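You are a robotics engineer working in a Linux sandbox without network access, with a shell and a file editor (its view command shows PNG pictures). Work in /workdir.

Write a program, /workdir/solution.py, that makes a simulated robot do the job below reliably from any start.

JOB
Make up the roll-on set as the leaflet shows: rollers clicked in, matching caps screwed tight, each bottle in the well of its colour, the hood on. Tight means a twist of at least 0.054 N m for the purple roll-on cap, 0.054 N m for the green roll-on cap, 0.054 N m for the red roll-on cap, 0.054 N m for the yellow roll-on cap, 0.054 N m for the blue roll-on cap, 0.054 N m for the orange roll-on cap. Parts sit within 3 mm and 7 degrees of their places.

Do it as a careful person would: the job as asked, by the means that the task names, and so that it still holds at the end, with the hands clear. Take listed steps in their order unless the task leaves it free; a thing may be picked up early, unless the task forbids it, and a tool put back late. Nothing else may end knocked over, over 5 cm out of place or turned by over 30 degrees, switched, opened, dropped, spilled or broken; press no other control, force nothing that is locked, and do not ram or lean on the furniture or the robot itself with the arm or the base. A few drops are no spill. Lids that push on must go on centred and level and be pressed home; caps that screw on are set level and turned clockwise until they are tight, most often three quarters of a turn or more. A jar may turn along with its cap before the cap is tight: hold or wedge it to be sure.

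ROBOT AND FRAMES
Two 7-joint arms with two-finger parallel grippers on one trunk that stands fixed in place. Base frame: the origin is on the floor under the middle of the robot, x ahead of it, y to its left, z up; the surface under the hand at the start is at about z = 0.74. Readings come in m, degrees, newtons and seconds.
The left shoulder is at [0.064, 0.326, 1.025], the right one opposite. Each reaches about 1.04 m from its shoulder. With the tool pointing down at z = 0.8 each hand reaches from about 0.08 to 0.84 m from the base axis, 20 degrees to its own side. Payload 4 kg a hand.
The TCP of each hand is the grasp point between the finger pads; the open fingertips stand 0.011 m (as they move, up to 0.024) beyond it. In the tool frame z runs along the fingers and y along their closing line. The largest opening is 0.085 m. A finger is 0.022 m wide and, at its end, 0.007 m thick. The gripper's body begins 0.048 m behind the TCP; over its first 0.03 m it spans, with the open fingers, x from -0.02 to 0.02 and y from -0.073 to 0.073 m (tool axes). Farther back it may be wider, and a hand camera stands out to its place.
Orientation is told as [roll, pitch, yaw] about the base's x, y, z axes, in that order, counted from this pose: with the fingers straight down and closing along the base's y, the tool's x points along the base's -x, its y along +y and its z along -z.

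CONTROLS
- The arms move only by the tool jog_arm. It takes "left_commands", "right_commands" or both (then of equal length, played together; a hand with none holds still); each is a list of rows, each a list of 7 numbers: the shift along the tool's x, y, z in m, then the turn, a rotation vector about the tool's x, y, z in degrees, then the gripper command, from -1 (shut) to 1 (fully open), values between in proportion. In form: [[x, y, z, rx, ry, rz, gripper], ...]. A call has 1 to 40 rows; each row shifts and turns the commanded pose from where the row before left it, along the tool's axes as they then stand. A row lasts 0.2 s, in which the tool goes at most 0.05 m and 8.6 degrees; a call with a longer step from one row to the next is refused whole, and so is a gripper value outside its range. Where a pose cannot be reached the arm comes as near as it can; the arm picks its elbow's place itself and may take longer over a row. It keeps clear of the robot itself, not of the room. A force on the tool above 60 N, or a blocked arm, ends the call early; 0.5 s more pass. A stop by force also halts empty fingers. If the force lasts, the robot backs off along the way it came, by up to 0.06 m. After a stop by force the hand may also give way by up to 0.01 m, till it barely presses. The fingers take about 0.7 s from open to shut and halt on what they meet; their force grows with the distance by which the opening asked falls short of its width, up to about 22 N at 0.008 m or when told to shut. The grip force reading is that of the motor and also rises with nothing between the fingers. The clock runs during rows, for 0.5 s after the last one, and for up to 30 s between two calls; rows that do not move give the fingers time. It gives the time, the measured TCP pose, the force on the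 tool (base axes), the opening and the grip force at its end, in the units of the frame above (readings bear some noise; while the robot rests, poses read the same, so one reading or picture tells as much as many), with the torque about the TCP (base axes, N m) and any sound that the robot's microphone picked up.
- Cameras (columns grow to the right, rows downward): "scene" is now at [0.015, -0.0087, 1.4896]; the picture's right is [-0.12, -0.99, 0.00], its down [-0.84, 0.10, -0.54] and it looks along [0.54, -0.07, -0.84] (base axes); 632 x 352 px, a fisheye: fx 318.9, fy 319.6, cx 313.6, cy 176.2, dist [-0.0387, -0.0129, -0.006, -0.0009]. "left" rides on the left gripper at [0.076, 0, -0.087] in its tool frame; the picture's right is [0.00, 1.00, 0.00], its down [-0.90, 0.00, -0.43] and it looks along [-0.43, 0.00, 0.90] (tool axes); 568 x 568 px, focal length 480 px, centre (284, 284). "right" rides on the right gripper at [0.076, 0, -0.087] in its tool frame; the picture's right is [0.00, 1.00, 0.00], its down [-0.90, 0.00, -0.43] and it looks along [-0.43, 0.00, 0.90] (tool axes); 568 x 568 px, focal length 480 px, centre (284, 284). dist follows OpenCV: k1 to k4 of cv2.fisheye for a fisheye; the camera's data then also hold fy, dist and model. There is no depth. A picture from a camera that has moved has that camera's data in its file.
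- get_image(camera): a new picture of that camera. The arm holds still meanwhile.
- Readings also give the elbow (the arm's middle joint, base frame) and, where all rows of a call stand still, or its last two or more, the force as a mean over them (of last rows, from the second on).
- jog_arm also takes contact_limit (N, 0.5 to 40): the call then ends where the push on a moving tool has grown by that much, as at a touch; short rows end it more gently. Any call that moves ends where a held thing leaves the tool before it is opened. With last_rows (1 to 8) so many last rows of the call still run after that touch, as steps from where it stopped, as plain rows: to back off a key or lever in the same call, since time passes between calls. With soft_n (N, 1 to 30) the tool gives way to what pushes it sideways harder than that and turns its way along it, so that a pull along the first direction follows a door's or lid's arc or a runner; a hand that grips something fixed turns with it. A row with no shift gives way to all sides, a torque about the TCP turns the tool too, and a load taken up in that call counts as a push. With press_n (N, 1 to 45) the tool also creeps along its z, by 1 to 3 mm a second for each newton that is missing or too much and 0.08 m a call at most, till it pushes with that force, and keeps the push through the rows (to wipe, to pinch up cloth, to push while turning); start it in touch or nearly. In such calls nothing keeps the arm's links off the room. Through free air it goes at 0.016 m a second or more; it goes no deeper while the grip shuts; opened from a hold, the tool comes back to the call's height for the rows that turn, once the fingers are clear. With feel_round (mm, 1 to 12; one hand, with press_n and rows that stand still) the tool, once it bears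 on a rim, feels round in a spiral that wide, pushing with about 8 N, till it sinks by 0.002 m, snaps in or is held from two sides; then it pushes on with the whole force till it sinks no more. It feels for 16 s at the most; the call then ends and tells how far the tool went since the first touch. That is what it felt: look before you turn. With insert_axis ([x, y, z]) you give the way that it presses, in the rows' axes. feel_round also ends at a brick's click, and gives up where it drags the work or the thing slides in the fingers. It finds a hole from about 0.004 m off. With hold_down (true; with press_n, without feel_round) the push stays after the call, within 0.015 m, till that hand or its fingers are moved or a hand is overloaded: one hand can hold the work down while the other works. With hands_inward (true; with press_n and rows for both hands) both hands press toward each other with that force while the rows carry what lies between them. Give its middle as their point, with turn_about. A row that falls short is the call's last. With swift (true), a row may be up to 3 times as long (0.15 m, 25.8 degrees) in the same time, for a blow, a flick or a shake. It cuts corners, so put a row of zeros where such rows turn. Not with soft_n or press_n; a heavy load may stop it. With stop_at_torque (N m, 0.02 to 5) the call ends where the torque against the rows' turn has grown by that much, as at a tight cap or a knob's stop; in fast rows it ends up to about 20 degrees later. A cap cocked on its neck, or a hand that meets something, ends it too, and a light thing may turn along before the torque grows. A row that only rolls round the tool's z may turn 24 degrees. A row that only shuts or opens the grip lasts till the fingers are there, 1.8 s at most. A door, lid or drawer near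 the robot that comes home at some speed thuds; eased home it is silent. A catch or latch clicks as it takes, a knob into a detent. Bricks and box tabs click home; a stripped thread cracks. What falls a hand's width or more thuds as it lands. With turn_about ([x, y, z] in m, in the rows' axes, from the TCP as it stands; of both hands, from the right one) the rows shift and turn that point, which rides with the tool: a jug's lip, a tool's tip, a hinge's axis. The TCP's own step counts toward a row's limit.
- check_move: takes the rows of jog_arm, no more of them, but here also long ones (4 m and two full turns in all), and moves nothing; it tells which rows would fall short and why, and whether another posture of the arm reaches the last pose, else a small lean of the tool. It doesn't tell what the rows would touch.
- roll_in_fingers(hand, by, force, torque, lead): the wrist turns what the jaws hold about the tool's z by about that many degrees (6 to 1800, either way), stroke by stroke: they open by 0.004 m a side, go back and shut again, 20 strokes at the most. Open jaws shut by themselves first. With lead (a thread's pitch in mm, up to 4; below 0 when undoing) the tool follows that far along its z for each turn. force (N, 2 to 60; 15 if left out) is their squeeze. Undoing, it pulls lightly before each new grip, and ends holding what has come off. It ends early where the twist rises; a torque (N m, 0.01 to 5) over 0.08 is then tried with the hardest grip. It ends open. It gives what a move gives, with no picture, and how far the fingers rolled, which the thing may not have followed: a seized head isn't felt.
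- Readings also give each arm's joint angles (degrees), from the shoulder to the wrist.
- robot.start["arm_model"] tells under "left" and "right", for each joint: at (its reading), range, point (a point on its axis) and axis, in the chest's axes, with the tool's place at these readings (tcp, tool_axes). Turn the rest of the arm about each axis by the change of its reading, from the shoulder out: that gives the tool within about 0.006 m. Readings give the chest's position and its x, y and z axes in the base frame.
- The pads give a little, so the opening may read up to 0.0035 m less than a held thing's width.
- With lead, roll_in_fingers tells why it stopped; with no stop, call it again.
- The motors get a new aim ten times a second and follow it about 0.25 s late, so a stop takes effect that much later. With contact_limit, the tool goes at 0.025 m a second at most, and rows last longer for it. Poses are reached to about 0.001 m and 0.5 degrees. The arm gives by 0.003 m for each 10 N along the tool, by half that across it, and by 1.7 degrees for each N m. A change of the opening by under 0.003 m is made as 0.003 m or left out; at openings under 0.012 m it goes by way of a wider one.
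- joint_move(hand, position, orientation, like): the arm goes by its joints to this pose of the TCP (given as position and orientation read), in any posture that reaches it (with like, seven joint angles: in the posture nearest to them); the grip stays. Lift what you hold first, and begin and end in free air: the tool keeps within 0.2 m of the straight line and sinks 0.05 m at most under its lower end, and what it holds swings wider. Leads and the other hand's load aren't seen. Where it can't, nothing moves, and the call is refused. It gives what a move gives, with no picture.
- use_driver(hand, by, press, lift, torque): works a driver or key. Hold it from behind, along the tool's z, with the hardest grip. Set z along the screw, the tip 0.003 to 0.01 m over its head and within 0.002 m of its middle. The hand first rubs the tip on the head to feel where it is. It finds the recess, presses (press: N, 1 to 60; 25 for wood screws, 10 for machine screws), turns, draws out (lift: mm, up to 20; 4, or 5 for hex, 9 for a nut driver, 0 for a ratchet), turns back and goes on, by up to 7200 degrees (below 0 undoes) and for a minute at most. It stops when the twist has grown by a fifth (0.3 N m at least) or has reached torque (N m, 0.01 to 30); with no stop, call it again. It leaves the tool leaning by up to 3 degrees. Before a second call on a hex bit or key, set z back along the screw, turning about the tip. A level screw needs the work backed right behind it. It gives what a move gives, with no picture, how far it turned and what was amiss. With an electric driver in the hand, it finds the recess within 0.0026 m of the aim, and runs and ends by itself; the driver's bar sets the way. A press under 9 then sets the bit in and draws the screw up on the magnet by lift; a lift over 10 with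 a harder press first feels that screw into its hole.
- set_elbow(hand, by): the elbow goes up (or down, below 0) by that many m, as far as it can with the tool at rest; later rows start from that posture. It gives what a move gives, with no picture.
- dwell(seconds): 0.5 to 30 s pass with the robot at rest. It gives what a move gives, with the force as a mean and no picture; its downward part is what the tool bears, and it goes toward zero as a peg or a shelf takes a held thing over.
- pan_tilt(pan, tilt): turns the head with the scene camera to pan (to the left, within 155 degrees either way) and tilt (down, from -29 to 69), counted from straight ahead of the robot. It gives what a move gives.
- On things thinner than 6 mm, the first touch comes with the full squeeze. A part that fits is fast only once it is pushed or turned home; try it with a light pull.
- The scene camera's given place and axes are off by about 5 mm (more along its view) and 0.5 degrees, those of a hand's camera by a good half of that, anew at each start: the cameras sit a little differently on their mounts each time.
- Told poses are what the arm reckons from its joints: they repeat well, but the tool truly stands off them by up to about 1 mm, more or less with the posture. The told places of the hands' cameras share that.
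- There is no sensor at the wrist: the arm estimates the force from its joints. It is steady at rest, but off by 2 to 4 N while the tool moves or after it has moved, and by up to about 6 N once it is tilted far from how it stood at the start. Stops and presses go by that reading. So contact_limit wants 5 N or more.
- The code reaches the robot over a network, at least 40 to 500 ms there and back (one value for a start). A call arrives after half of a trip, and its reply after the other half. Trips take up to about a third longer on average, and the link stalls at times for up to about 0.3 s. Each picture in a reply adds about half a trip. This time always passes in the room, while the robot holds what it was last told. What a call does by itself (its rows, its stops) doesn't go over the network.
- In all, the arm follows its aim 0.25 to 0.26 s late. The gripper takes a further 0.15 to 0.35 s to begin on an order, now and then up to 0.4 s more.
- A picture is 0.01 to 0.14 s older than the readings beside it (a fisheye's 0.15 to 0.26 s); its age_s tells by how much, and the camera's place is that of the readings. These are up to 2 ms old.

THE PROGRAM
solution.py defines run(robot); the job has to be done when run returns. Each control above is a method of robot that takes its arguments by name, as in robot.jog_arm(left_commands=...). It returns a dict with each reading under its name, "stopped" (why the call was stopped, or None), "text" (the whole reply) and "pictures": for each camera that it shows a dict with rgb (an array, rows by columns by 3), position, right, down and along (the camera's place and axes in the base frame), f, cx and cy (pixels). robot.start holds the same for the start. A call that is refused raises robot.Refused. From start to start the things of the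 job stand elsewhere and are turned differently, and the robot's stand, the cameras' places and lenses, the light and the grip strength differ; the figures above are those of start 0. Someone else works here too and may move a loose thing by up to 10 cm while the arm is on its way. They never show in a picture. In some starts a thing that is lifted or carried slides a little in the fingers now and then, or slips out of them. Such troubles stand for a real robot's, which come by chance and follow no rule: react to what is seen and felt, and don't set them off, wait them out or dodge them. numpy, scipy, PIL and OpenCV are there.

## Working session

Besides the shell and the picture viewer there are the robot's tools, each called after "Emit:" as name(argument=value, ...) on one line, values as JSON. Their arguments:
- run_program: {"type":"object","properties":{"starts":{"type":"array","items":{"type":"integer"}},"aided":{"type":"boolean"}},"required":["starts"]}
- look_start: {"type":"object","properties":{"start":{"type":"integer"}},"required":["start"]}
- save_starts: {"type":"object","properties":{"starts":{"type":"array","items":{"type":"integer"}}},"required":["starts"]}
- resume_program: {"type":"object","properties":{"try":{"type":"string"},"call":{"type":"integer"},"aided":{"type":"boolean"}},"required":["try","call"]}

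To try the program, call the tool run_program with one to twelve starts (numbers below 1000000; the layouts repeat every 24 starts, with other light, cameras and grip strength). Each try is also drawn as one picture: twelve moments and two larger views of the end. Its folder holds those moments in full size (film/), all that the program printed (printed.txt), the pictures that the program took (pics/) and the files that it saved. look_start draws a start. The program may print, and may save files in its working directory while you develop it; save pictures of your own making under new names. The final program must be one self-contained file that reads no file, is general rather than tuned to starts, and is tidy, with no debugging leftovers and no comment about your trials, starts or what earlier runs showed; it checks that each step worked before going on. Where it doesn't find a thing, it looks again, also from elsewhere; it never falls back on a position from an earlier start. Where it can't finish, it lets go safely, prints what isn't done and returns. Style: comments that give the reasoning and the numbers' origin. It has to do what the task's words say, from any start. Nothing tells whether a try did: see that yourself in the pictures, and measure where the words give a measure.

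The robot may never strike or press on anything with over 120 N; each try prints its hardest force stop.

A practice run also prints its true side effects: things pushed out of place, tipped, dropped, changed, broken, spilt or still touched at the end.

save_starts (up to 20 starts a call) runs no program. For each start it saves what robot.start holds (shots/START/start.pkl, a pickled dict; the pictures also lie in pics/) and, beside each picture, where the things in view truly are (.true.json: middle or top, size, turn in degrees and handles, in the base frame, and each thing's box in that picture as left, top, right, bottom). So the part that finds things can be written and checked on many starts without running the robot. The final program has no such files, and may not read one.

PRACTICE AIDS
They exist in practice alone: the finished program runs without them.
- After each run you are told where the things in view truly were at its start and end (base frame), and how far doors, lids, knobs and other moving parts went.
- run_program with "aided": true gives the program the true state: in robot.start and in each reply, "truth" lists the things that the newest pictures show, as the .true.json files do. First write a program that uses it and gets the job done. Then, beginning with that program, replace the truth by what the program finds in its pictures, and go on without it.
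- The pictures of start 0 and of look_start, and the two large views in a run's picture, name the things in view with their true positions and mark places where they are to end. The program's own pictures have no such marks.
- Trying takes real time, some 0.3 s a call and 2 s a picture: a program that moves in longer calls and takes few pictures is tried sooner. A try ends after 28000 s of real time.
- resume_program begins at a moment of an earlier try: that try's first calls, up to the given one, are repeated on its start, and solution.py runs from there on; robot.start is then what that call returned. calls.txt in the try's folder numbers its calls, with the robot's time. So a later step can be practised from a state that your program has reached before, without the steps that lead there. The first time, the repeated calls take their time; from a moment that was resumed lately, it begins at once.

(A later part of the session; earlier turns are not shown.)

```bash
cd /workdir; cat src/50_plan.py; sed -n 1,250p src/60_job.py
```

```text
# ---------------------------------------------------------------- grips

# For each kind: its width between the pads, the opening that goes round it, and two heights along its
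# own z: the fingertips stay above the first, so that the part can go in, and the pads hold the second.
GRIPS = {"block": (BLOCK[1], 0.054, 0.014, 0.022), "bottle": (0.020, 0.032, 0.028, 0.038),
         "roller": (0.0133, 0.025, 0.0005, 0.004), "cap": (0.0196, 0.031, 0.003, 0.0125),
         "hood": (2 * KNOB_RADIUS, 0.032, HOOD[2] + 0.003, HOOD[2] + 0.013)}
# For each kind: how far it goes into its place, how much too high it ends at the most when it is in,
# and the same for a part that has slid down in the fingers.
FITS = {"block": (RECESS_DEPTH, 0.0027, 0.0055), "bottle": (WELL_DEPTH, 0.012, 0.012), "roller": (0.007, 0.0037, 0.0057),
        "cap": (0.0165, 0.003, 0.008), "hood": (0.081, 0.01, 0.01)}
# Where a part is tried, in steps of 1.2 mm (about its play): ahead, and along the closing line. The pads
# centre it on that line, so it is more likely to be off ahead.
SEARCH = ((0, 0), (1, 0), (-1, 0), (0, 1), (0, -1), (-2, 0), (2, 0), (1, 1), (-1, -1), (1, -1), (-1, 1), (-3, 0), (3, 0))
# The arm comes to a height within 1 mm.
TABLE_GAP = 0.001
# The fingers let go by this much: there are only 15 mm between two bottles of the set.
RELEASE = 0.007


class Grip:
    """A way to take a thing. Turned is counted from the axis of a lying part and from the length of a box.
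    A grip that only fetches a thing need not leave it free to go into the set."""

    def __init__(self, thing, fetch, turned, tilt, roll=0):
        self.thing, self.fetch, self.turned, self.tilt, self.roll = thing, fetch, turned, tilt, roll
        self.width, self.opening, self.lowest, self.held = GRIPS[thing.kind]
        if thing.lies and turned % 180:
            radius, low, high = ROUND[thing.kind]
            self.width = float(abs(level_way(turned)) @ [2 * radius, high - low, 0])
            self.opening, self.held = min(self.width + 0.01, FULL_OPENING), (low + high) / 2

    def pose(self):
        """The tool's pose for the thing as it is now, or None if the pads would hold too little of it."""
        thing = self.thing
        heading = self.turned + (heading_of(thing.pose.R[:, 2]) if thing.lies else thing.pose.yaw * (thing.kind in BOXES))
        axes, way, tip = tool_axes(heading, self.tilt, self.roll), level_way(heading), tip_length(self.width)
        centre = thing.pose.apply(UP * self.held)
        if thing.pose.R[2, 2] > 0.5:
            floor = thing.pose.p[2] + self.lowest
        else:
            floor = thing.pose.apply(thing.points())[:, 2].min() + TABLE_GAP
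        side = self.opening / 2 + 0.007
        corner = (lattice((-0.011, 0.011), (-side, side), (tip, tip), 1.0) @ axes[2]).min()
        tcp = centre - axes[:, 2] * (centre[2] + corner - floor) / axes[2, 2]
        # The stretch of a level line through the held place that the pads cover.
        along = np.arange(-0.04, 0.04, 0.0005)
        line = (centre + np.outer(along, way) - tcp) @ axes
        covered = along[(abs(line[:, 0]) <= 0.011) & (line[:, 2] < tip - 0.001)]
        if len(covered) < 12:
            return None
        if thing.lies and not self.fetch:
            tcp = tcp + thing.pose.R[:, 2] * (self.lowest - self.held + 0.011 / abs(axes[:, 0] @ way))
        else:
            tcp = tcp - way * covered.mean()
        return Pose(tcp, axes) if (centre - tcp) @ axes[:, 2] < tip - 0.002 else None


def grip_choices(thing, fetch):
    """Grips, and how little each is liked. A lying part is best taken leaning toward its top: when it is set
    upright, the hand then points a little down and clears the table. The pads reach less far round it
    for that, which the thin roller can spare least. A part that is hemmed in can be fetched by its ends or askew."""
    if thing.lies:
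        best = -3 if fetch or thing.kind == "roller" else -12
        for turned, lean, roll in itertools.product((0, 180), (-40, -30, -20, -12, -7, -3, 0, 10, 20, 30, 40), (0, 5, -5, 9, -9)):
            yield Grip(thing, fetch, turned, lean if turned == 0 else -lean, roll), ((lean - best) / 12) ** 2 + (roll / 3) ** 2
        for turned, tilt in itertools.product(range(0, 360, 18), range(-40, 61, 10)):
            if fetch and turned % 180:
                yield Grip(thing, fetch, turned, tilt), 4 + (tilt / 20) ** 2 + 20 * math.sin(math.radians(2 * turned)) ** 4
    elif thing.kind == "block":
        for turned, tilt in itertools.product((0, 180), range(-40, 41, 10)):
            yield Grip(thing, fetch, turned, tilt), (tilt / 15) ** 2
    else:
        for turned, tilt in itertools.product(range(0, 360, 15), range(0, 61, 10)):
            yield Grip(thing, fetch, turned, tilt), (tilt / 15) ** 2


def as_held(thing, tool):
    """The thing's pose in the tool's frame. A round part is spun so that its y is the closing line."""
    grasp = tool.inverse() @ thing.pose
    return grasp @ Pose([0, 0, 0], turn("z", heading_of(grasp.R[1]) - 90)) if thing.kind in ROUND else grasp


def pose_cost(arm, pose, opening, skip, backs):
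    """How awkward and how tight a pose is, also when drawn back along the fingers; infinite if it cannot be."""
    joints = arm.chain.posture(pose)
    if joints is None or (pose.R @ arm.camera.mount.R)[2, 2] > -0.3:
        return math.inf
    hand = hand_points(opening)
    heights = pose.apply(hand)[:, 2] - TABLE
    if heights.min() < 0 or heights[hand[:, 2] < -0.045].min() < 0.012:
        return math.inf
    points = np.vstack([pose.apply(hand - UP * back) for back in backs])
    room = arm.room.clearance(points, skip)
    if room < 0.0005:
        return math.inf
    # The arm is to keep some stretch in hand, and some fold for drawing back.
    stretch = arm.chain.stretch(pose)
    cost = (arm.chain.strain(joints) / 2 + (max(0, stretch - arm.chain.reach + 0.02) / 0.007) ** 2
            + (max(0, 0.35 - stretch) / 0.025) ** 2)
    if room < 0.008:
        # The set's bottles are known better than the rest, and they give way in their wells.
        rest = arm.room.clearance(points, [*skip, *(t for t in arm.room.things if t.fitted and t.kind in ROUND)])
        cost += (max(0, 0.003 - room) / 0.001) ** 2 + (max(0, 0.008 - rest) / 0.002) ** 2
    return cost


def ending_cost(arm, pose, opening, skip):
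    """At the set the closing line is to be level, and the hand is not to lie along the row of bottles."""
    along_row = pose.R[:, 2] @ arm.room.one("plinth").pose.R[:, 0]
    return pose_cost(arm, pose, opening, skip, (0.0, 0.06)) + (pose.R[2, 1] / 0.15) ** 2 + (along_row / 0.35) ** 2


class Plan:
    """Which arm takes a thing with which grip, and the pose in which it is to end. The cheaper plan is the lesser."""

    def __init__(self, cost=math.inf, arm=None, grip=None, goal=None):
        self.cost, self.arm, self.grip, self.goal = cost, arm, grip, goal
        self.thing = grip and grip.thing
        self.aside = grip and grip.fetch

    def __lt__(self, other):
        return self.cost < other.cost


def plan_move(arms, thing, goals, skip, shake, fetch=False):
    """The best way to take a thing and bring it to one of the goals; its cost is infinite if there is none.
    Shake adds chance to the costs, so that a step which has failed is not done in the same way again."""
    chance = np.random.default_rng(round(shake * 100))
    picks = []
    for (grip, dislike), arm in itertools.product(grip_choices(thing, fetch), arms):
        tool = grip.pose()
        if tool is not None:
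            cost = dislike + pose_cost(arm, tool, grip.opening, [thing], (0.0, 0.025, 0.06)) + shake * chance.random()
            picks.append((cost, arm, grip, as_held(thing, tool)))
    spins = [Pose([0, 0, 0], turn("z", a)) for a in (range(0, 360, 10) if thing.kind in ROUND else [0])]
    goals = [goal @ spin for goal in goals for spin in spins]
    best, endings, above = Plan(), {}, UP * (0 if fetch else FITS[thing.kind][0] + 0.012)
    for cost, arm, grip, grasp in sorted(picks, key=lambda pick: pick[0]):
        if cost >= best.cost:
            break
        key = (arm, *np.round(grasp.R, 3).ravel())
        if key not in endings:
            tools = [goal @ grasp.inverse() for goal in goals]
            endings[key] = [ending_cost(arm, tool, grip.width + RELEASE, [thing, *skip]) + shake * chance.random()
                            if abs(tool.R[2, 1]) < 0.25 and arm.chain.stretch(tool + above) < arm.chain.reach - 0.01
                            else math.inf for tool in tools]
        if cost + min(endings[key], default=math.inf) < best.cost:
            best = Plan(cost + min(endings[key]), arm, grip, goals[np.argmin(endings[key])])
    return best


# ---------------------------------------------------------------- the job

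# A cap that rests on its thread has its open end this far above the bottle's bottom; two turns take it 5 mm down.
CAP_REST, CAP_TRAVEL, THREAD_PITCH = 0.0575, 0.005, 2.6
# The job asks for 0.054 N m. The wrist's reading is rough, so nearly twice that is given.
TIGHT = 0.1
# A bottle is lifted this far in its well while its cap is turned: the fingers, 9 mm down on the cap,
# then pass over the caps beside it.
LIFT, CAP_GRIP = 0.015, 0.009
# A true part's outline has a contrast of 0.35 or more.
SEEN = 0.25
# A plan that costs this much has a finger within 2 mm of something, or a joint at its end.
AWKWARD = 10.0
# What it costs to move a thing twice.
DETOUR = 4.0


class Job:
    def __init__(self, robot):
        self.link, self.room = Link(robot), Room()
        self.arms = [Arm(self.link, self.room, name) for name in ("left", "right")]
        self.arms[0].other, self.arms[1].other = self.arms[::-1]
        self.wells = {}
        self.surveys = 0
        self.shake = 0.0
        # Places where a close look did not find the part that was thought to be there, or where no hand gets.
        self.doubts = []

    def need(self, kind, colour=None):
        thing = self.room.one(kind, colour)
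        if thing is None:
            raise Trouble(f"the {Thing(kind, None, colour)} is nowhere to be seen")
        return thing

    def besides(self, *things):
        """All other parts but those in the hands."""
        return [t for t in self.room.things if t not in things and t not in [arm.load for arm in self.arms]]

    # ------------------------------------------------------------ taking stock

    def sweep(self):
        """Overlapping views straight down on the table, each time from other places."""
        views, axes = [], tool_axes(0, 25.5)
        aside = level_way(137.5 * self.surveys) * 0.035 * (self.surveys > 0)
        self.surveys += 1
        for arm, ys in zip(self.arms, ((0.36, 0.22, 0.08), (-0.47, -0.33, -0.19, -0.05))):
            arm.other.park()
            arm.open(FULL_OPENING)
            shots = []
            for row, x in enumerate((0.39, 0.565, 0.74)):
                for y in ys[::(-1) ** row]:
                    arm.travel(Pose(aside + [x, y, TABLE + 0.38] - axes @ arm.camera.mount.p, axes))
                    shots.append((arm.picture(), arm.pose))
            if arm.camera.wood is None:
                calibrate(arm.camera, shots)
            views += [View(rgb, arm.camera, tool, arm.camera.blind(FULL_OPENING)) for rgb, tool in shots]
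        return views

    def find_set(self, views):
        """Finds the set again."""
        room, plinth = self.room, self.room.fitted("plinth")
        sighting = Sighting(facing(views, plinth.middle, 4), SHAPES["plinth"], "walnut", self.besides(plinth))
        found = sighting.refine(plinth.pose, 0.008, 3.0)
        if sighting.contrast(found) < SEEN * 0.6:
            matches = find_box(views, "plinth", [])
            if not matches:
                raise Trouble("the plinth is nowhere to be seen")
            found = max(matches, key=lambda match: match[1])[0].pose
        room.move_set(level_motion(plinth.pose, found))

    def missed(self, views):
        """The parts that are not seen at their places in the set."""
        for thing in self.room.things:
            if thing.fitted and thing.kind in ROUND:
                near = facing(views, thing.middle, 6)
                if thing.kind == "bottle":
                    colour, shown = label_colour(near, thing)
                    seen = colour == thing.colour and shown > 0.05
                else:
                    sighting = sight_of(near[:4], thing, [])
                    seen = thing.fast or sighting.contrast(sighting.refine(thing.pose, 0.003, 0.0)) > SEEN * 0.6
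                if not seen:
                    yield thing

    def take_stock(self, views):
        """Finds every part that is not in the set, and maps what else is on the table.
        A part that is missed in the set counts as out of it only if it is found elsewhere."""
        room = self.room
        room.things = [thing for thing in room.things if thing.fitted]
        room.table = table_cells(views)
        missed = list(self.missed(views))

        def trust(match):
            return match[1] * 0.6 ** sum(np.linalg.norm(match[0].middle - place) < 0.01 for place in self.doubts)

        def keep(find, kind, colour=None, count=1):
            wanted = count - len(room.all(kind, colour))
            doubtful = [thing for thing in missed if thing in room.all(kind, colour)]
            for thing, score in sorted(find(wanted + len(doubtful)) if wanted or doubtful else [], key=trust, reverse=True):
                apart = all(np.linalg.norm(thing.middle - other.middle) > 0.01 for other in room.things)
                if score > SEEN and apart and thing.colour == colour and wanted + len(doubtful) > 0:
                    room.things.append(thing)
                    wanted -= 1
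                    if wanted < 0:
                        room.things.remove(doubtful.pop())
                        wanted = 0

        for kind in ("block", "plinth", "hood"):
            keep(lambda _: find_box(views, kind, room.things), kind)
        for colour in COLOURS:
            keep(lambda count: find_round(views, "cap", colour, room.things, count), "cap", colour)
        bottles = functools.cache(lambda: find_round(views, "bottle", None, room.things, 7 - len(room.all("bottle"))))
        for colour in COLOURS:
            keep(lambda _: bottles(), "bottle", colour)
        keep(lambda count: find_round(views, "roller", None, room.things, count), "roller", count=len(COLOURS))
        room.set_heights(foreign_heights(views, room.things))

    def survey(self):
        views = self.sweep()
        if self.room.fitted("plinth"):
            self.find_set(views)
        self.take_stock(views)
        self.need("hood")
        self.need("plinth").fitted = True

    # ------------------------------------------------------------ taking and putting

    def locate(self, thing, views):
        """Measures a loose part again from close by. A lying one may have rolled or turned a little,
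        and a roller's ends are told apart more surely from there."""
        sighting = sight_of(views, thing, self.room.things)
        rough = fit_box(sighting, thing.pose) if thing.kind == "hood" else thing.pose
        found = sighting.refine(rough, 0.006, 12.0 if thing.lies else 2.0 * (thing.kind in BOXES), 0.0006)
        if thing.lies and (thing.kind == "roller" or sighting.contrast(found) < 2 * SEEN):
            afresh = Thing(thing.kind, found, thing.colour)
            if rest_on_table(views, afresh, self.besides(thing)) > sighting.contrast(found) + 0.03:
                found, thing.lead = afresh.pose, 0.0
        seen = sighting.contrast(found) > SEEN * 0.8
        if thing.kind == "bottle":
            # In front of the plinth or behind the hood its outline is weak; from straight above its label does not show.
            colour, shown = label_colour(views, Thing("bottle", found))
            seen = seen or shown > 0.35 if colour == thing.colour else seen and shown < 0.1
        if not seen:
            self.doubts.append(thing.middle)
            raise Trouble(f"the {thing} is not where it was")
        thing.pose = found
        if thing.kind == "cap":
            self.weigh_ends(thing, open_end_lead(views, thing))

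    @staticmethod
    def weigh_ends(cap, lead):
        """Adds what a view says about a cap's ends to what was known, and turns its pose over if that tips the scale."""
        cap.lead += lead
        if cap.lead < 0:
            cap.pose, cap.lead = turned_over(cap), -cap.lead

    def orient(self, arm, thing):
        """From above, a lying cap's ends look alike and the block's labels do not show: it takes a slanting look."""
        arm.other.park()
        if thing.kind == "block":
            # A face shows to a hand that leans toward it, or to one beyond it whose camera looks back.
            ways = ((0, 60), (180, -10), (0, 50), (180, 0))
            choices = [[(thing.pose.yaw + side + off + back, tilt, 0.24) for off in (0, 25, -25) for back, tilt in ways]
                       for side in (90, 270)]
            views = [view for view in (arm.view_of(thing.middle, choice) for choice in choices) if view]
            self.locate(thing, views)
            self.wells, thing.lead = read_block(views, thing), 1.0
        else:
            axis = heading_of(thing.pose.R[:, 2])
            view = arm.view_of(thing.middle, [(axis + side, tilt, 0.18) for tilt in (-5, 55, 5, 45) for side in (0, 180)])
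            if view:
                self.locate(thing, [view])

    def pick_up(self, plan):
        """Takes the plan's thing; false if it turns out to lie another way than was planned for."""
        arm, grip, thing = plan.arm, plan.grip, plan.thing
        arm.other.park()
        arm.open(grip.opening)
        planned, lay = grip.pose(), thing.lies
        self.locate(thing, arm.view_pair(planned, thing.pose.apply(np.vstack(SHAPES[thing.kind])), planned.R[:, 1]))
        tool = grip.pose()
        if tool is None or thing.lies != lay or tool.R[:, 1] @ planned.R[:, 1] < math.cos(math.radians(15)):
            return False
        arm.step_over(tool + -0.06 * tool.R[:, 2])
        arm.feel_along(tool, tool.R[:, 2], 0.03)
        if thing.lies:
            # An error in height would become one sideways when the part is set upright.
            thing.pose = thing.pose + UP * (arm.feel_table() + ROUND[thing.kind][0] - thing.pose.p[2])
            tool = grip.pose()
            arm.jog(tool)
        arm.shut()
        if not GRIPS[thing.kind][0] - 0.003 < arm.width < grip.width + 0.003:
            raise Trouble(f"the fingers did not get the {thing}")
        # The pads square the part and bring it to their middle.
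        grasp = as_held(thing, tool) + tool.R.T @ (tool.p - arm.pose.p) * [1, 0, 1]
        arm.load, arm.grasp, arm.taken_at, arm.held_width = thing, grasp, arm.pose, arm.width
        arm.shift(UP * 0.03, step=0.01)
        return True

    def let_go(self, arm):
        arm.open(min(FULL_OPENING, arm.width + RELEASE))
        arm.jog(arm.chain.within_reach(arm.pose + -0.05 * arm.pose.R[:, 2]), step=0.01)

    def put_down(self, arm, tool):
        """Sets the load on the table, with the tool at about this pose; it may have slid down in the fingers."""
        arm.travel(arm.chain.within_reach(tool + UP * 0.03))
        for _ in range(2):
            arm.jog(tool + -0.002 * UP, step=0.003, contact_limit=6)
        self.let_go(arm)

    def free_places(self, thing):
        """Roomy poses on the table: for the hood out of the hands' way to the set, for the rest well within reach."""
        room = self.room
        lane = self.need("plinth").pose.apply(lattice((-0.16, 0.16), (-0.4, 0.0), (0.02, 0.02), 0.04))
        places = []
        for (x, y, _), heading in itertools.product(lattice((0.36, 0.72), (-0.44, 0.36), (0, 0), 0.04), (0, 45, 90, -45)):
            if thing.kind in ("roller", "cap"):
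                pose = lying(x, y, TABLE + ROUND[thing.kind][0], heading)
            else:
                pose = standing(x, y, TABLE, heading)
            points = pose.apply(thing.points())
            if all(room.on_table(points + 0.04 * way) for way in ring(1.0, 0, 4)):
                worth = min(room.clearance(points, [thing]), 0.07)
                if thing.kind == "hood":
                    worth += min(Thing("hood", pose).distance(lane).min(), 0.06) - 0.01 * np.linalg.norm(pose.p - thing.pose.p)
                else:
                    worth -= 0.1 * abs(x - 0.5) + 0.02 * abs(y)
                places.append((worth, pose))
        best = [pose for _, pose in sorted(places, key=lambda place: -place[0])[:12]]
        return best + [Pose(pose.p, turn("z", 180) @ pose.R) for pose in best]

    def plan_aside(self, thing):
        return plan_move(self.arms, thing, self.free_places(thing), (), self.shake, fetch=True)

    def put_aside(self, plan):
        if self.pick_up(plan):
            self.put_down(plan.arm, plan.goal @ plan.arm.grasp.inverse())

    def make_room(self, cost, cost_of_step, beside=()):
        """Moves the hood, or a loose part beside the given things, if an awkward step gets easier by that;
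        tells whether it did."""
        if cost < AWKWARD:
            return False
        room, best = self.room, None
        for thing in [thing for thing in room.things if not thing.fitted]:
            gaps = [np.linalg.norm(thing.middle - other.middle) for other in beside if other is not thing]
            if thing.kind == "hood" or min(gaps, default=1) < 0.07:
                room.things.remove(thing)
                without = cost_of_step() + DETOUR
                room.things.append(thing)
```

```bash
cd /workdir; sed -n 250,575p src/60_job.py; cat tools/dev.py
```

```text
                room.things.append(thing)
                if without < cost:
                    plan = self.plan_aside(thing)
                    if without + plan.cost < cost:
                        best, cost = plan, without + plan.cost
        if best:
            self.put_aside(best)
        return best is not None

    # ------------------------------------------------------------ fitting parts into the set

    def seat(self, kind, colour):
        """The pose that a part has in the set."""
        plinth = self.need("plinth").pose
        if kind in BOXES:
            return plinth + UP * ((BLOCK_SEAT if kind == "block" else HOOD_SEAT) - TABLE)
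        if kind == "bottle":
            return plinth @ Pose([self.wells[colour], 0, BOTTLE_SEAT - TABLE])
        return self.room.fitted("bottle", colour).pose + UP * (BOTTLE_HEIGHT if kind == "roller" else CAP_REST)

    @staticmethod
    def sight(arm, tool, shape, cue, pose, others=(), rise=0.0005):
        """Looks at one feature of the set from near the tool's pose; gives the feature's pose."""
        whole = shape is SHAPES["plinth"]
        across, apart = (pose.R @ [0.8, 0.6, 0], 0.14) if whole else (tool.R[:, 1], 0.07)
        sighting = Sighting(arm.view_pair(tool, pose.apply(np.vstack(shape)), across, apart), shape, cue, others)
        found = sighting.refine(pose, 0.007, 3.0 * whole, rise)
        if sighting.contrast(found) < SEEN * 0.6:
            raise Trouble("the set is not where it was")
        return found

    def align_set(self, arm, tool, shape, cue, pose, others=()):
        """Moves the whole set with one feature that is seen from close by; gives that motion."""
        motion = level_motion(pose, self.sight(arm, tool, shape, cue, pose, others))
        self.room.move_set(motion)
        return motion

    def aim_ahead(self, plan):
        """The block and the hood hide the plinth's ends from the hand that holds them, so it looks beforehand.
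        Both ends show only to a camera that faces across the plinth."""
        plinth = self.need("plinth")
        plan.arm.other.park()
        hover = Pose([*plinth.pose.p[:2], TABLE + 0.11], tool_axes(plinth.pose.yaw + 90, 15))
        plan.goal = self.align_set(plan.arm, hover, SHAPES["plinth"], "walnut", plinth.pose, self.besides(plinth)) @ plan.goal

    def aim(self, arm, goal, colour):
        """Looks at the place that the load goes to; gives the goal as it is seen now."""
        room, kind = self.room, arm.load.kind
        tool = goal @ arm.grasp.inverse() + UP * FITS[kind][0]
        if kind == "bottle":
            return self.align_set(arm, tool, WELL, "dark", goal, [t for t in room.all("bottle") if t.fitted]) @ goal
        if kind in ROUND:
            # A roller hides what is above the neck; its plug is inside and hides nothing.
            above = [Thing("roller", roller.pose + -ROUND["roller"][1] * UP) for roller in room.all("roller", colour)]
            return self.align_set(arm, tool, NECK, "dark", room.fitted("bottle", colour).pose, above) @ goal
        plinth = room.one("plinth")
        views = arm.view_pair(tool, plinth.pose.apply(plinth.points()), goal.R[:, 1], 0.12)
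        if kind == "block":
            shown = Sighting(views, SHAPES["plinth"], "walnut", self.besides(plinth)).contrast(plinth.pose)
        else:
            # Through the hood, the caps show better than the plinth.
            shown = mean_of(np.array([view.at(cap.colour, cap.middle[None]) for cap in room.all("cap") for view in views]), empty=1.0)
        if shown < SEEN * 0.6:
            raise Trouble("the set is not where it was")
        return goal

    @staticmethod
    def touch_down(arm, tool, entry, low_enough):
        """Lowers the load till it touches, and gives how far above the tool's pose that is.
        The force reading is rough, so a touch that is too high counts only if it comes twice."""
        arm.creep(tool + UP * (entry + 0.003))
        for _ in range(2):
            arm.jog(tool + -0.004 * UP, step=0.002, contact_limit=6)
            if arm.pose.p[2] - tool.p[2] < low_enough:
                break
        return arm.pose.p[2] - tool.p[2]

    def lower(self, arm, goal):
        """Sets the load in. Where it ends too high, it is tried again further and further to each side,
        and a box also turned a little. If it ends only a little too high wherever it is tried, it is in."""
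        entry, sure, likely = FITS[arm.load.kind]
        tool = goal @ arm.grasp.inverse()
        aside = level_way(heading_of(tool.R[:, 1])) * 0.0012
        tools = [tool + np.cross(aside, UP) * ahead + aside * sideways for ahead, sideways in SEARCH]
        if arm.load.kind in BOXES:
            # This turn moves its ends by one step.
            tools[5:5] = [Pose(tool.p, turn("z", angle) @ tool.R) for angle in (0.6, -0.6, 1.2, -1.2)]
        heights = []
        for trial in tools:
            heights.append(self.touch_down(arm, trial, entry, sure))
            if heights[-1] < sure:
                return
            arm.shift(UP * 0.008, step=0.004)
            if len(heights) >= 7 and min(heights) < likely:
                if self.touch_down(arm, tools[np.argmin(heights)], entry, likely) < likely:
                    return
                break
        arm.jog(Pose(arm.pose.p * [1, 1, 0] + UP * (tool.p[2] + entry + 0.012), tool.R), step=0.01)
        raise Trouble(f"the {arm.load} does not go in")

    def set_in(self, arm, goal, colour):
        thing, snaps = arm.load, self.link.snaps
        arm.step_over(goal @ arm.grasp.inverse() + UP * (FITS[thing.kind][0] + 0.012))
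        if thing.kind == "cap":
            # Held upright, a cap shows the camera its top in full light: that settles which end is up.
            lead = open_end_lead([arm.look(at_load=True)], Thing("cap", SLIDING @ arm.grasp))
            if lead < -0.3:
                self.put_down(arm, arm.taken_at)
                return self.weigh_ends(thing, -thing.lead - 2)
        self.lower(arm, goal)
        self.let_go(arm)
        thing.pose, thing.colour, thing.fitted = goal, colour, True
        thing.fast = thing.kind == "roller" and self.link.snaps > snaps

    def plan_fit(self, things, goals, skip):
        """The easiest way to bring one of the things to its place, if need be by way of a roomy spot."""
        best = Plan()
        for thing in things:
            if best.cost > DETOUR:
                best = min(best, plan_move(self.arms, thing, goals, skip, self.shake))
        for thing in things:
            if best.cost > AWKWARD:
                aside = self.plan_aside(thing)
                if aside.cost < best.cost:
                    place, thing.pose = thing.pose, aside.goal
                    aside.cost += DETOUR + plan_move(self.arms, thing, goals, skip, self.shake).cost
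                    thing.pose = place
                    best = min(best, aside)
        return best

    def fit(self, kind, colour):
        """Brings one part to its place, or first does what that needs: a closer look, or making room."""
        room, seat = self.room, self.seat(kind, colour)
        goals = [seat, seat @ standing(0, 0, 0, 180)] if kind == "hood" else [seat]
        below = [thing for thing in room.things if thing.fitted and (thing.colour == colour or kind in BOXES)]
        things = [thing for thing in room.all(kind) if not thing.fitted and thing.colour in (None, colour)]
        if not things:
            raise Trouble(f"the {Thing(kind, None, colour)} is nowhere to be seen")
        if things[0].lead < 0.1 and (kind == "block" or kind == "cap" and things[0].lies):
            self.orient(self.arms[int(things[0].middle[1] < 0)], things[0])
        plan = self.plan_fit(things, goals, below)
        if kind != "hood" and self.make_room(plan.cost, lambda: self.plan_fit(things, goals, below).cost, things):
            return
        if plan.cost == math.inf:
            self.doubts += [thing.middle for thing in things]
            raise Trouble(f"no hand can bring the {things[0]} to its place")
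        if plan.aside:
            return self.put_aside(plan)
        if kind in BOXES:
            self.aim_ahead(plan)
        if self.pick_up(plan):
            self.set_in(plan.arm, self.aim(plan.arm, plan.goal, colour), colour)

    # ------------------------------------------------------------ making parts fast

    def level_pose(self, arm, point, tilt, opening, skip):
        """The best pose for a level hand that has a point 7 mm behind its fingertips, where the fingers are thin
        enough to go between the bottles. Room is made for it if need be."""
        poses = [Pose(point - level_way(heading) * 0.017, tool_axes(heading, tilt)) for heading in range(-90, 91, 5)]

        def costs():
            return [ending_cost(arm, pose, opening, skip) for pose in poses]

        self.make_room(min(costs()), lambda: min(costs()))
        if min(costs()) == math.inf:
            raise Trouble(f"the {arm.name} hand does not get at the set")
        return poses[np.argmin(costs())]

    def press(self, kind, colour):
        """Presses a roller's ball with the side of the shut fingers. It snaps in at about 19 N."""
        roller = self.room.fitted(kind, colour)
        skip = [roller, self.room.fitted("bottle", colour)]
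        arm = min(self.arms, key=lambda arm: np.linalg.norm(arm.pose.p - roller.pose.p))
        pose = self.level_pose(arm, roller.pose.p + UP * (ROUND[kind][2] + 0.011), 90, 0.0, skip)
        arm.other.park()
        arm.travel(pose + UP * 0.02)
        arm.shut()
        arm.creep(pose + UP * 0.005)
        snaps = self.link.snaps
        for force in (24, 34):
            arm.jog(pose + -0.035 * UP, step=0.0015, contact_limit=force)
            arm.jog(pose + UP * 0.005, step=0.005)
            if self.link.snaps > snaps:
                roller.fast = True
                break
        arm.shift(UP * 0.02)
        if not roller.fast:
            raise Trouble(f"the {roller} did not snap in")

    def turning_plan(self, bottle):
        """The arm that turns a bottle's cap, its pose, and how the other hand moves the bottle for that.
        A hand that points straight down does not reach a far set, so the lifted bottle is then leaned
        toward the robot, about the middle of what stays in the well."""
        pivot = Pose(bottle.pose.p + UP * (WELL_DEPTH - LIFT) / 2, self.need("plinth").pose.R)
        height = CAP_REST + ROUND["cap"][2] - CAP_GRIP + tip_length(GRIPS["cap"][0])
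        for lean in range(0, 17, 2):
            motion = (pivot + UP * LIFT) @ Pose([0, 0, 0], turn("x", lean)) @ pivot.inverse()
            choices = []
            for arm, heading in itertools.product(self.arms, range(0, 360, 15)):
                pose = motion @ Pose(bottle.pose.p + UP * height, tool_axes(heading))
                joints, stretch = arm.chain.posture(pose), arm.chain.stretch(pose + UP * 0.03)
                if joints is not None and stretch < arm.chain.reach - 0.006:
                    choices.append((arm.chain.strain(joints) + (joints[6] / 40) ** 2 + stretch * 50, arm, pose))
            if choices:
                return *min(choices, key=lambda choice: choice[0])[1:], lean, motion
        raise Trouble(f"no hand gets above the {bottle}")

    def screw(self, arm, tool, cap, rest):
        """Turns a cap till it is tight. The tool's pose is the one for a cap that still rests on its thread."""
        def seen_at(sunk):
            # From above, its rounded edge makes a cap seem 1 mm lower than it is.
            return self.sight(arm, tool, SHAPES["cap"], cap.colour, rest + -sunk * axis, rise=0.004).p + 0.001 * axis

        axis = rest.R[:, 2]
        arm.open(0.028)
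        grip = tool + (seen_at(cap.sunk) - rest.p)
        arm.step_over(grip + -0.03 * grip.R[:, 2])
        arm.feel_along(grip, grip.R[:, 2], 0.025)
        if cap.cocked:
            self.link.call("roll_in_fingers", hand=arm.name, by=-360, force=15, lead=-THREAD_PITCH)
        # The first stop may be a catch in the thread; a second one at once shows that the cap is fast.
        stops = 0
        for _ in range(6):
            stopped = self.link.call("roll_in_fingers", hand=arm.name, by=360, force=15, torque=TIGHT, lead=THREAD_PITCH)["stopped"]
            stops = stops + 1 if "torque" in (stopped or "") else 0
            if stops == 2 or stopped and not stops:
                break
        arm.order = arm.width
        arm.jog(arm.chain.within_reach(arm.pose + -0.04 * grip.R[:, 2]), step=0.01)
        # A cap that is fast too high up is cocked. One that seems too low has slid down with
        # its bottle, and the other hand's pads may have pinched it.
        # The height is seen within 1 mm; one that stays the same try after try is more and more likely to be right.
        above, allowed = CAP_TRAVEL + (seen_at(CAP_TRAVEL) - rest.p) @ axis, 0.0027 + self.shake * 0.0003
        cap.sunk = CAP_TRAVEL - np.clip(above, 0, CAP_TRAVEL)
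        cap.cocked = stops == 2 and above > allowed
        if stops < 2 or abs(above) > allowed:
            raise Trouble(f"the {cap} does not come tight")

    def tighten(self, kind, colour):
        """One hand holds the bottle from the front while the other turns the cap from above."""
        room = self.room
        bottle, cap = room.fitted("bottle", colour), room.fitted(kind, colour)
        turner, _, lean, _ = self.turning_plan(bottle)
        holder = turner.other
        skip = [thing for thing in room.things if thing.fitted and thing.colour == colour] + [room.one("block")]
        # At this height the pads are 3 mm above the block and 4 mm under the tight cap. The hand points down
        # by 8 degrees to clear the table, or so that the lean brings it to nearly level.
        hold = self.level_pose(holder, bottle.pose.p + UP * (0.036 + lean * 0.0001), min(82, 88 - lean), 0.027, skip)
        turner.park()
        holder.open(0.027)
        hold = self.align_set(holder, hold, SHAPES[kind], colour, cap.pose) @ hold
        holder.step_over(hold + -0.06 * hold.R[:, 2])
        holder.feel_along(hold, hold.R[:, 2], 0.04)
        holder.shut()
        if abs(holder.width - GRIPS["bottle"][0]) > 0.003:
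            raise Trouble(f"the fingers did not get the {bottle}")
        _, above, _, motion = self.turning_plan(bottle)
        try:
            holder.jog(hold + UP * LIFT * 0.8, step=0.003)
            for _ in range(2):
                holder.jog(motion @ hold, step=0.002)
            self.screw(turner, above, cap, motion @ self.seat(kind, colour))
            cap.fast = True
        finally:
            cap.pose = self.seat(kind, colour) + -UP * (CAP_TRAVEL if cap.fast else cap.sunk)
            turner.park()
            holder.jog(hold + UP * LIFT * 0.8, step=0.002)
            for _ in range(2):
                holder.jog(hold, step=0.002, contact_limit=6)
            self.let_go(holder)

    # ------------------------------------------------------------ the order of work

    def open_steps(self):
        """What is still to do, in the leaflet's order."""
        row = sorted(COLOURS, key=lambda colour: self.wells.get(colour, 0))
        steps = [("fit", "block", None)] + [("fit", "bottle", colour) for colour in row]
        steps += [(action, "roller", colour) for colour in row for action in ("fit", "press")]
        steps += [(action, "cap", colour) for action in ("fit", "tighten") for colour in row]
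        steps += [("fit", "hood", None)]
        parts = [self.room.fitted(kind, colour) for _, kind, colour in steps]
        return [step for step, part in zip(steps, parts) if not (part and (step[0] == "fit" or part.fast))]

    def back_off(self):
        """Puts what a hand holds back where it came from, and draws both hands out of the work."""
        for arm in sorted(self.arms, key=lambda arm: -arm.pose.p[2]):
            try:
                if arm.load:
                    self.put_down(arm, arm.taken_at)
                elif arm.pose.p[2] < TABLE + 0.13:
                    self.let_go(arm)
                arm.park()
            except Trouble as trouble:
                print(trouble)

    def work(self):
        tries, failures, surveyed = collections.Counter(), collections.Counter(), False
        while self.open_steps():
            step = action, kind, colour = self.open_steps()[0]
            tries[step] += 1
            if failures[step] > 5 or tries[step] > 16:
                break
            self.shake, self.room.leeway = 2.0 * failures[step], min(VOXEL, LEEWAY + 0.001 * failures[step])
            try:
                if surveyed:
                    getattr(self, action)(kind, colour)
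                else:
                    self.survey()
                surveyed = True
            except Trouble as trouble:
                print(f"{trouble}; looking again")
                failures[step] += 1
                surveyed = False
                self.back_off()
        self.back_off()
        for action, kind, colour in self.open_steps():
            print(f"not done: {action} the {Thing(kind, None, colour)}")


def run(robot):
    Job(robot).work()


# ======================= development wrapper (never part of the final file)
import pickle as _pk, time as _tm, traceback as _tb, sys as _sys
np.set_printoptions(precision=1, suppress=True, linewidth=200)
_run = run; _T0 = _tm.time()
def _truth(r):
    T = (r.get('truth') if isinstance(r, dict) else None) or []
    return T['things'] if isinstance(T, dict) else T
class _Rec:
    def __init__(s, robot):
        s._r = robot; s.Refused = robot.Refused; s.start = robot.start; s.n = 0; s.log = open('log.pkl', 'wb'); s.truth = []; s.t = 0
        _pk.dump(('start', {}, robot.start), s.log)
    def __getattr__(s, name):
        def f(**k):
            s.n += 1
            try: r = getattr(s._r, name)(**k)
            except s.Refused as e:
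                _pk.dump((name, k, str(e)), s.log); raise
            _pk.dump((name, k, r), s.log); s.log.flush()
            if name == 'get_image': s.truth = _truth(r)
            s.t = r.get('t', s.t)
            heard = [l for l in r['text'].split('\n') if 'heard' in l]
            if r.get('stopped') and (k.get('contact_limit') or 9) > 6 or heard or name == 'roll_in_fingers':
                h = k.get('hand') or ('left' if 'left_commands' in k else 'right')
                _note('     [%d %s] %s %s z=%.4f F=%s %s' % (s.n, name, (r.get('stopped') or '')[:90], heard or '', r[h + '_position'][2], r[h + '_wrist_force'], r.get('fingers rolled', '')))
            return r
        return f
_NOTES = None
def _note(text):
    global _NOTES
    _NOTES = _NOTES or open('notes.txt', 'w')
    _NOTES.write(text + '\n'); _NOTES.flush()
_KEY = {'block': 'well block', 'roller': 'insert', 'cap': 'roll-on cap', 'bottle': 'roll-on bottle', 'hood': 'display hood', 'plinth': 'plinth'}
def _err(thing, pose=None):
    t = Thing(thing.kind, pose or thing.pose)
    c = [x for x in REC.truth if _KEY[t.kind] in x['name']]
    if not c: return ''
    x = min(c, key=lambda x: np.linalg.norm(x['centre'] - t.middle))
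    e = 1000 * (t.middle - x['centre'])
    return 'err %s' % e + (' yaw %.1f' % (wrap(2 * (t.pose.yaw - x['yaw'])) / 2) if t.kind in BOXES else ' h %.0f' % wrap(heading_of(t.pose.R[:, 2]) - x['yaw']) if t.lies and t.kind == 'cap' else '') + ' tilt %s' % x.get('tilt')
def _hook(cls, name, after=None, before=None):
    f = getattr(cls, name)
    def g(self, *a, **k):
        if before: before(self, *a, **k)
        r = f(self, *a, **k)
        if after: after(self, r, *a, **k)
        return r
    g.__name__ = name
    setattr(cls, name, g)
for _n in ('fit', 'press', 'tighten', 'survey'):
    if hasattr(Job, _n): _hook(Job, _n, before=lambda s, *a, _n=_n, **k: _note('%s %s  (call %d, t=%.0f, real %.0f, cpu %.0f)' % (_n, ' '.join(map(str, a[:2])), REC.n, REC.t, _tm.time() - _T0, _tm.process_time())))
_hook(Job, 'take_stock', lambda s, r, *a: _note('  stock ' + ', '.join('%s(%.3f,%.3f%s)' % (t, *t.middle[:2], 'L' * int(t.lies)) for t in s.room.things if not t.fitted)))
_hook(Job, 'pick_up', before=lambda s, p: _note('  plan%s %s (%.3f,%.3f) %s %s cost %.1f' % (' ASIDE (%.2f,%.2f)' % tuple(p.goal.p[:2]) if p.aside else '', p.thing, *p.thing.middle[:2], p.arm.name, (p.grip.turned, p.grip.tilt, p.grip.roll), p.cost)))
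_hook(Arm, 'feel_table', lambda s, r: _note('  table [%d] %.1f (vision %.1f)' % (REC.n, 1000 * (r - TABLE), _LAST[0])))
_LAST = [0]
_hook(Job, 'locate', lambda s, r, t, v: _LAST.__setitem__(0, 1000 * (t.pose.p[2] - TABLE - ROUND[t.kind][0] * t.lies) if t.kind in ROUND else 0))
_hook(Job, 'locate', lambda s, r, t, v: _note('  locate [%d] %s contrast %.2f %s' % (REC.n, t, sight_of(v, t, s.room.things).contrast(t.pose), _err(t))))
_VP = []; _missed = Job.missed
_oel = open_end_lead
def open_end_lead(views, cap):
    r = _oel(views, cap)
    if len(views) < 3: _note('  lead %.2f' % r)
    return r
_hook(Arm, 'view_pair', lambda s, r, *a: _VP.__setitem__(slice(None), r))
def _al(arm, tool, shape, cue, pose, others=(), rise=0.0005):
    p = _sight(arm, tool, shape, cue, pose, others, rise); r = level_motion(pose, p); kind = 'plinth' if shape is SHAPES['plinth'] else 'bottle' if shape is NECK else 'cap' if shape is SHAPES['cap'] else None
    _note('  align [%d] moved %s yaw %.2f contrast %.2f %s' % (REC.n, 1000 * (p.p - pose.p), r.yaw, Sighting(_VP, shape, cue, others).contrast(p), _err(Thing(kind, p)) if kind else _err(arm.room.one('block'), r @ arm.room.one('block').pose)))
    return p
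_sight = Job.sight; Job.sight = staticmethod(_al)
def _lk(s, r, at_load=False):
    if at_load and s.load:
        sg = sight_of([r], s.load, []); e = SLIDING @ s.grasp; f = sg.refine(e, 0.004, 10.0); d = SLIDING.inverse() @ f
        _note('  inhand [%d] w=%.4f c0 %.2f c %.2f shift %s spin %.1f | %s' % (REC.n, s.width, sg.contrast(e), sg.contrast(f), 1000 * (d.apply(sg.middle) - s.grasp.apply(sg.middle)), wrap(heading_of((f.R @ e.R.T)[:, 0])), _err(s.load, s.pose @ s.grasp)))
_hook(Arm, 'look', _lk)
_hook(Job, 'missed', before=lambda s, v: _note('  missed %s' % [str(t) for t in _missed(s, v)]))
_td = Job.touch_down
def _tdn(arm, tool, *a):
    r = _td(arm, tool, *a); _note('  down [%d] %.1f' % (REC.n, 1000 * r)); return r
Job.touch_down = staticmethod(_tdn)
_hook(Job, 'lower', lambda s, r, arm, goal, *a: _note('  lowered [%d] %s' % (REC.n, 1000 * (arm.pose.p - (goal @ arm.grasp.inverse()).p))))
_ti = Trouble.__init__
def _tr(self, *a): _note('  !! [%d] %s' % (REC.n, a[0])); _ti(self, *a)
Trouble.__init__ = _tr
def _state(job):
    return dict(things=job.room.things, foreign=job.room.foreign, table=job.room.table, wells=job.wells, cams=[(a.camera.mount.p, a.camera.mount.R, a.camera.wood) for a in job.arms])
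def _save(job, *a, **k):
    st = _state(job); st['things'] = [dict(t.__dict__, pose=(t.pose.p, t.pose.R)) for t in st['things']]
    if _save.last is not st['foreign']: _save.last = st['foreign']; _save.n = REC.n; np.save('foreign%d.npy' % REC.n, st['foreign'].astype(np.float16))
    st['foreign'] = 'foreign%d.npy' % _save.n
    _pk.dump(st, open('state%d.pkl' % REC.n, 'wb'))
_save.last = None
for _n in ('fit', 'press', 'tighten'): _hook(Job, _n, before=_save)
def _restore(job, path):
    st = _pk.load(open(path, 'rb')); room = job.room
    for d in st['things']:
        t = Thing(d['kind'], None); t.__dict__.update(d); t.pose = Pose(*d['pose']); room.things.append(t)
    room.foreign = np.load(path.rsplit('/', 1)[0] + '/' + st['foreign']).astype(np.float32); room.table = st['table']; job.wells = st['wells']
    for a, (p, R, w) in zip(job.arms, st['cams']): a.camera.mount = Pose(p, R); a.camera.wood = w
_SAID = []
_print = print
def print(*a): _SAID.append(' '.join(map(str, a))); _note('  > ' + _SAID[-1])
def run(robot):
    global REC
    REC = _Rec(robot)
    try: _run(REC)
    except Exception: _note(_tb.format_exc()); _print(_tb.format_exc()[-200:])
    _print('calls', REC.n, '|', ' | '.join([x[:40] for x in _SAID if 'not done' not in x][:6] + [x for x in _SAID if 'not done' in x][:1]))
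```

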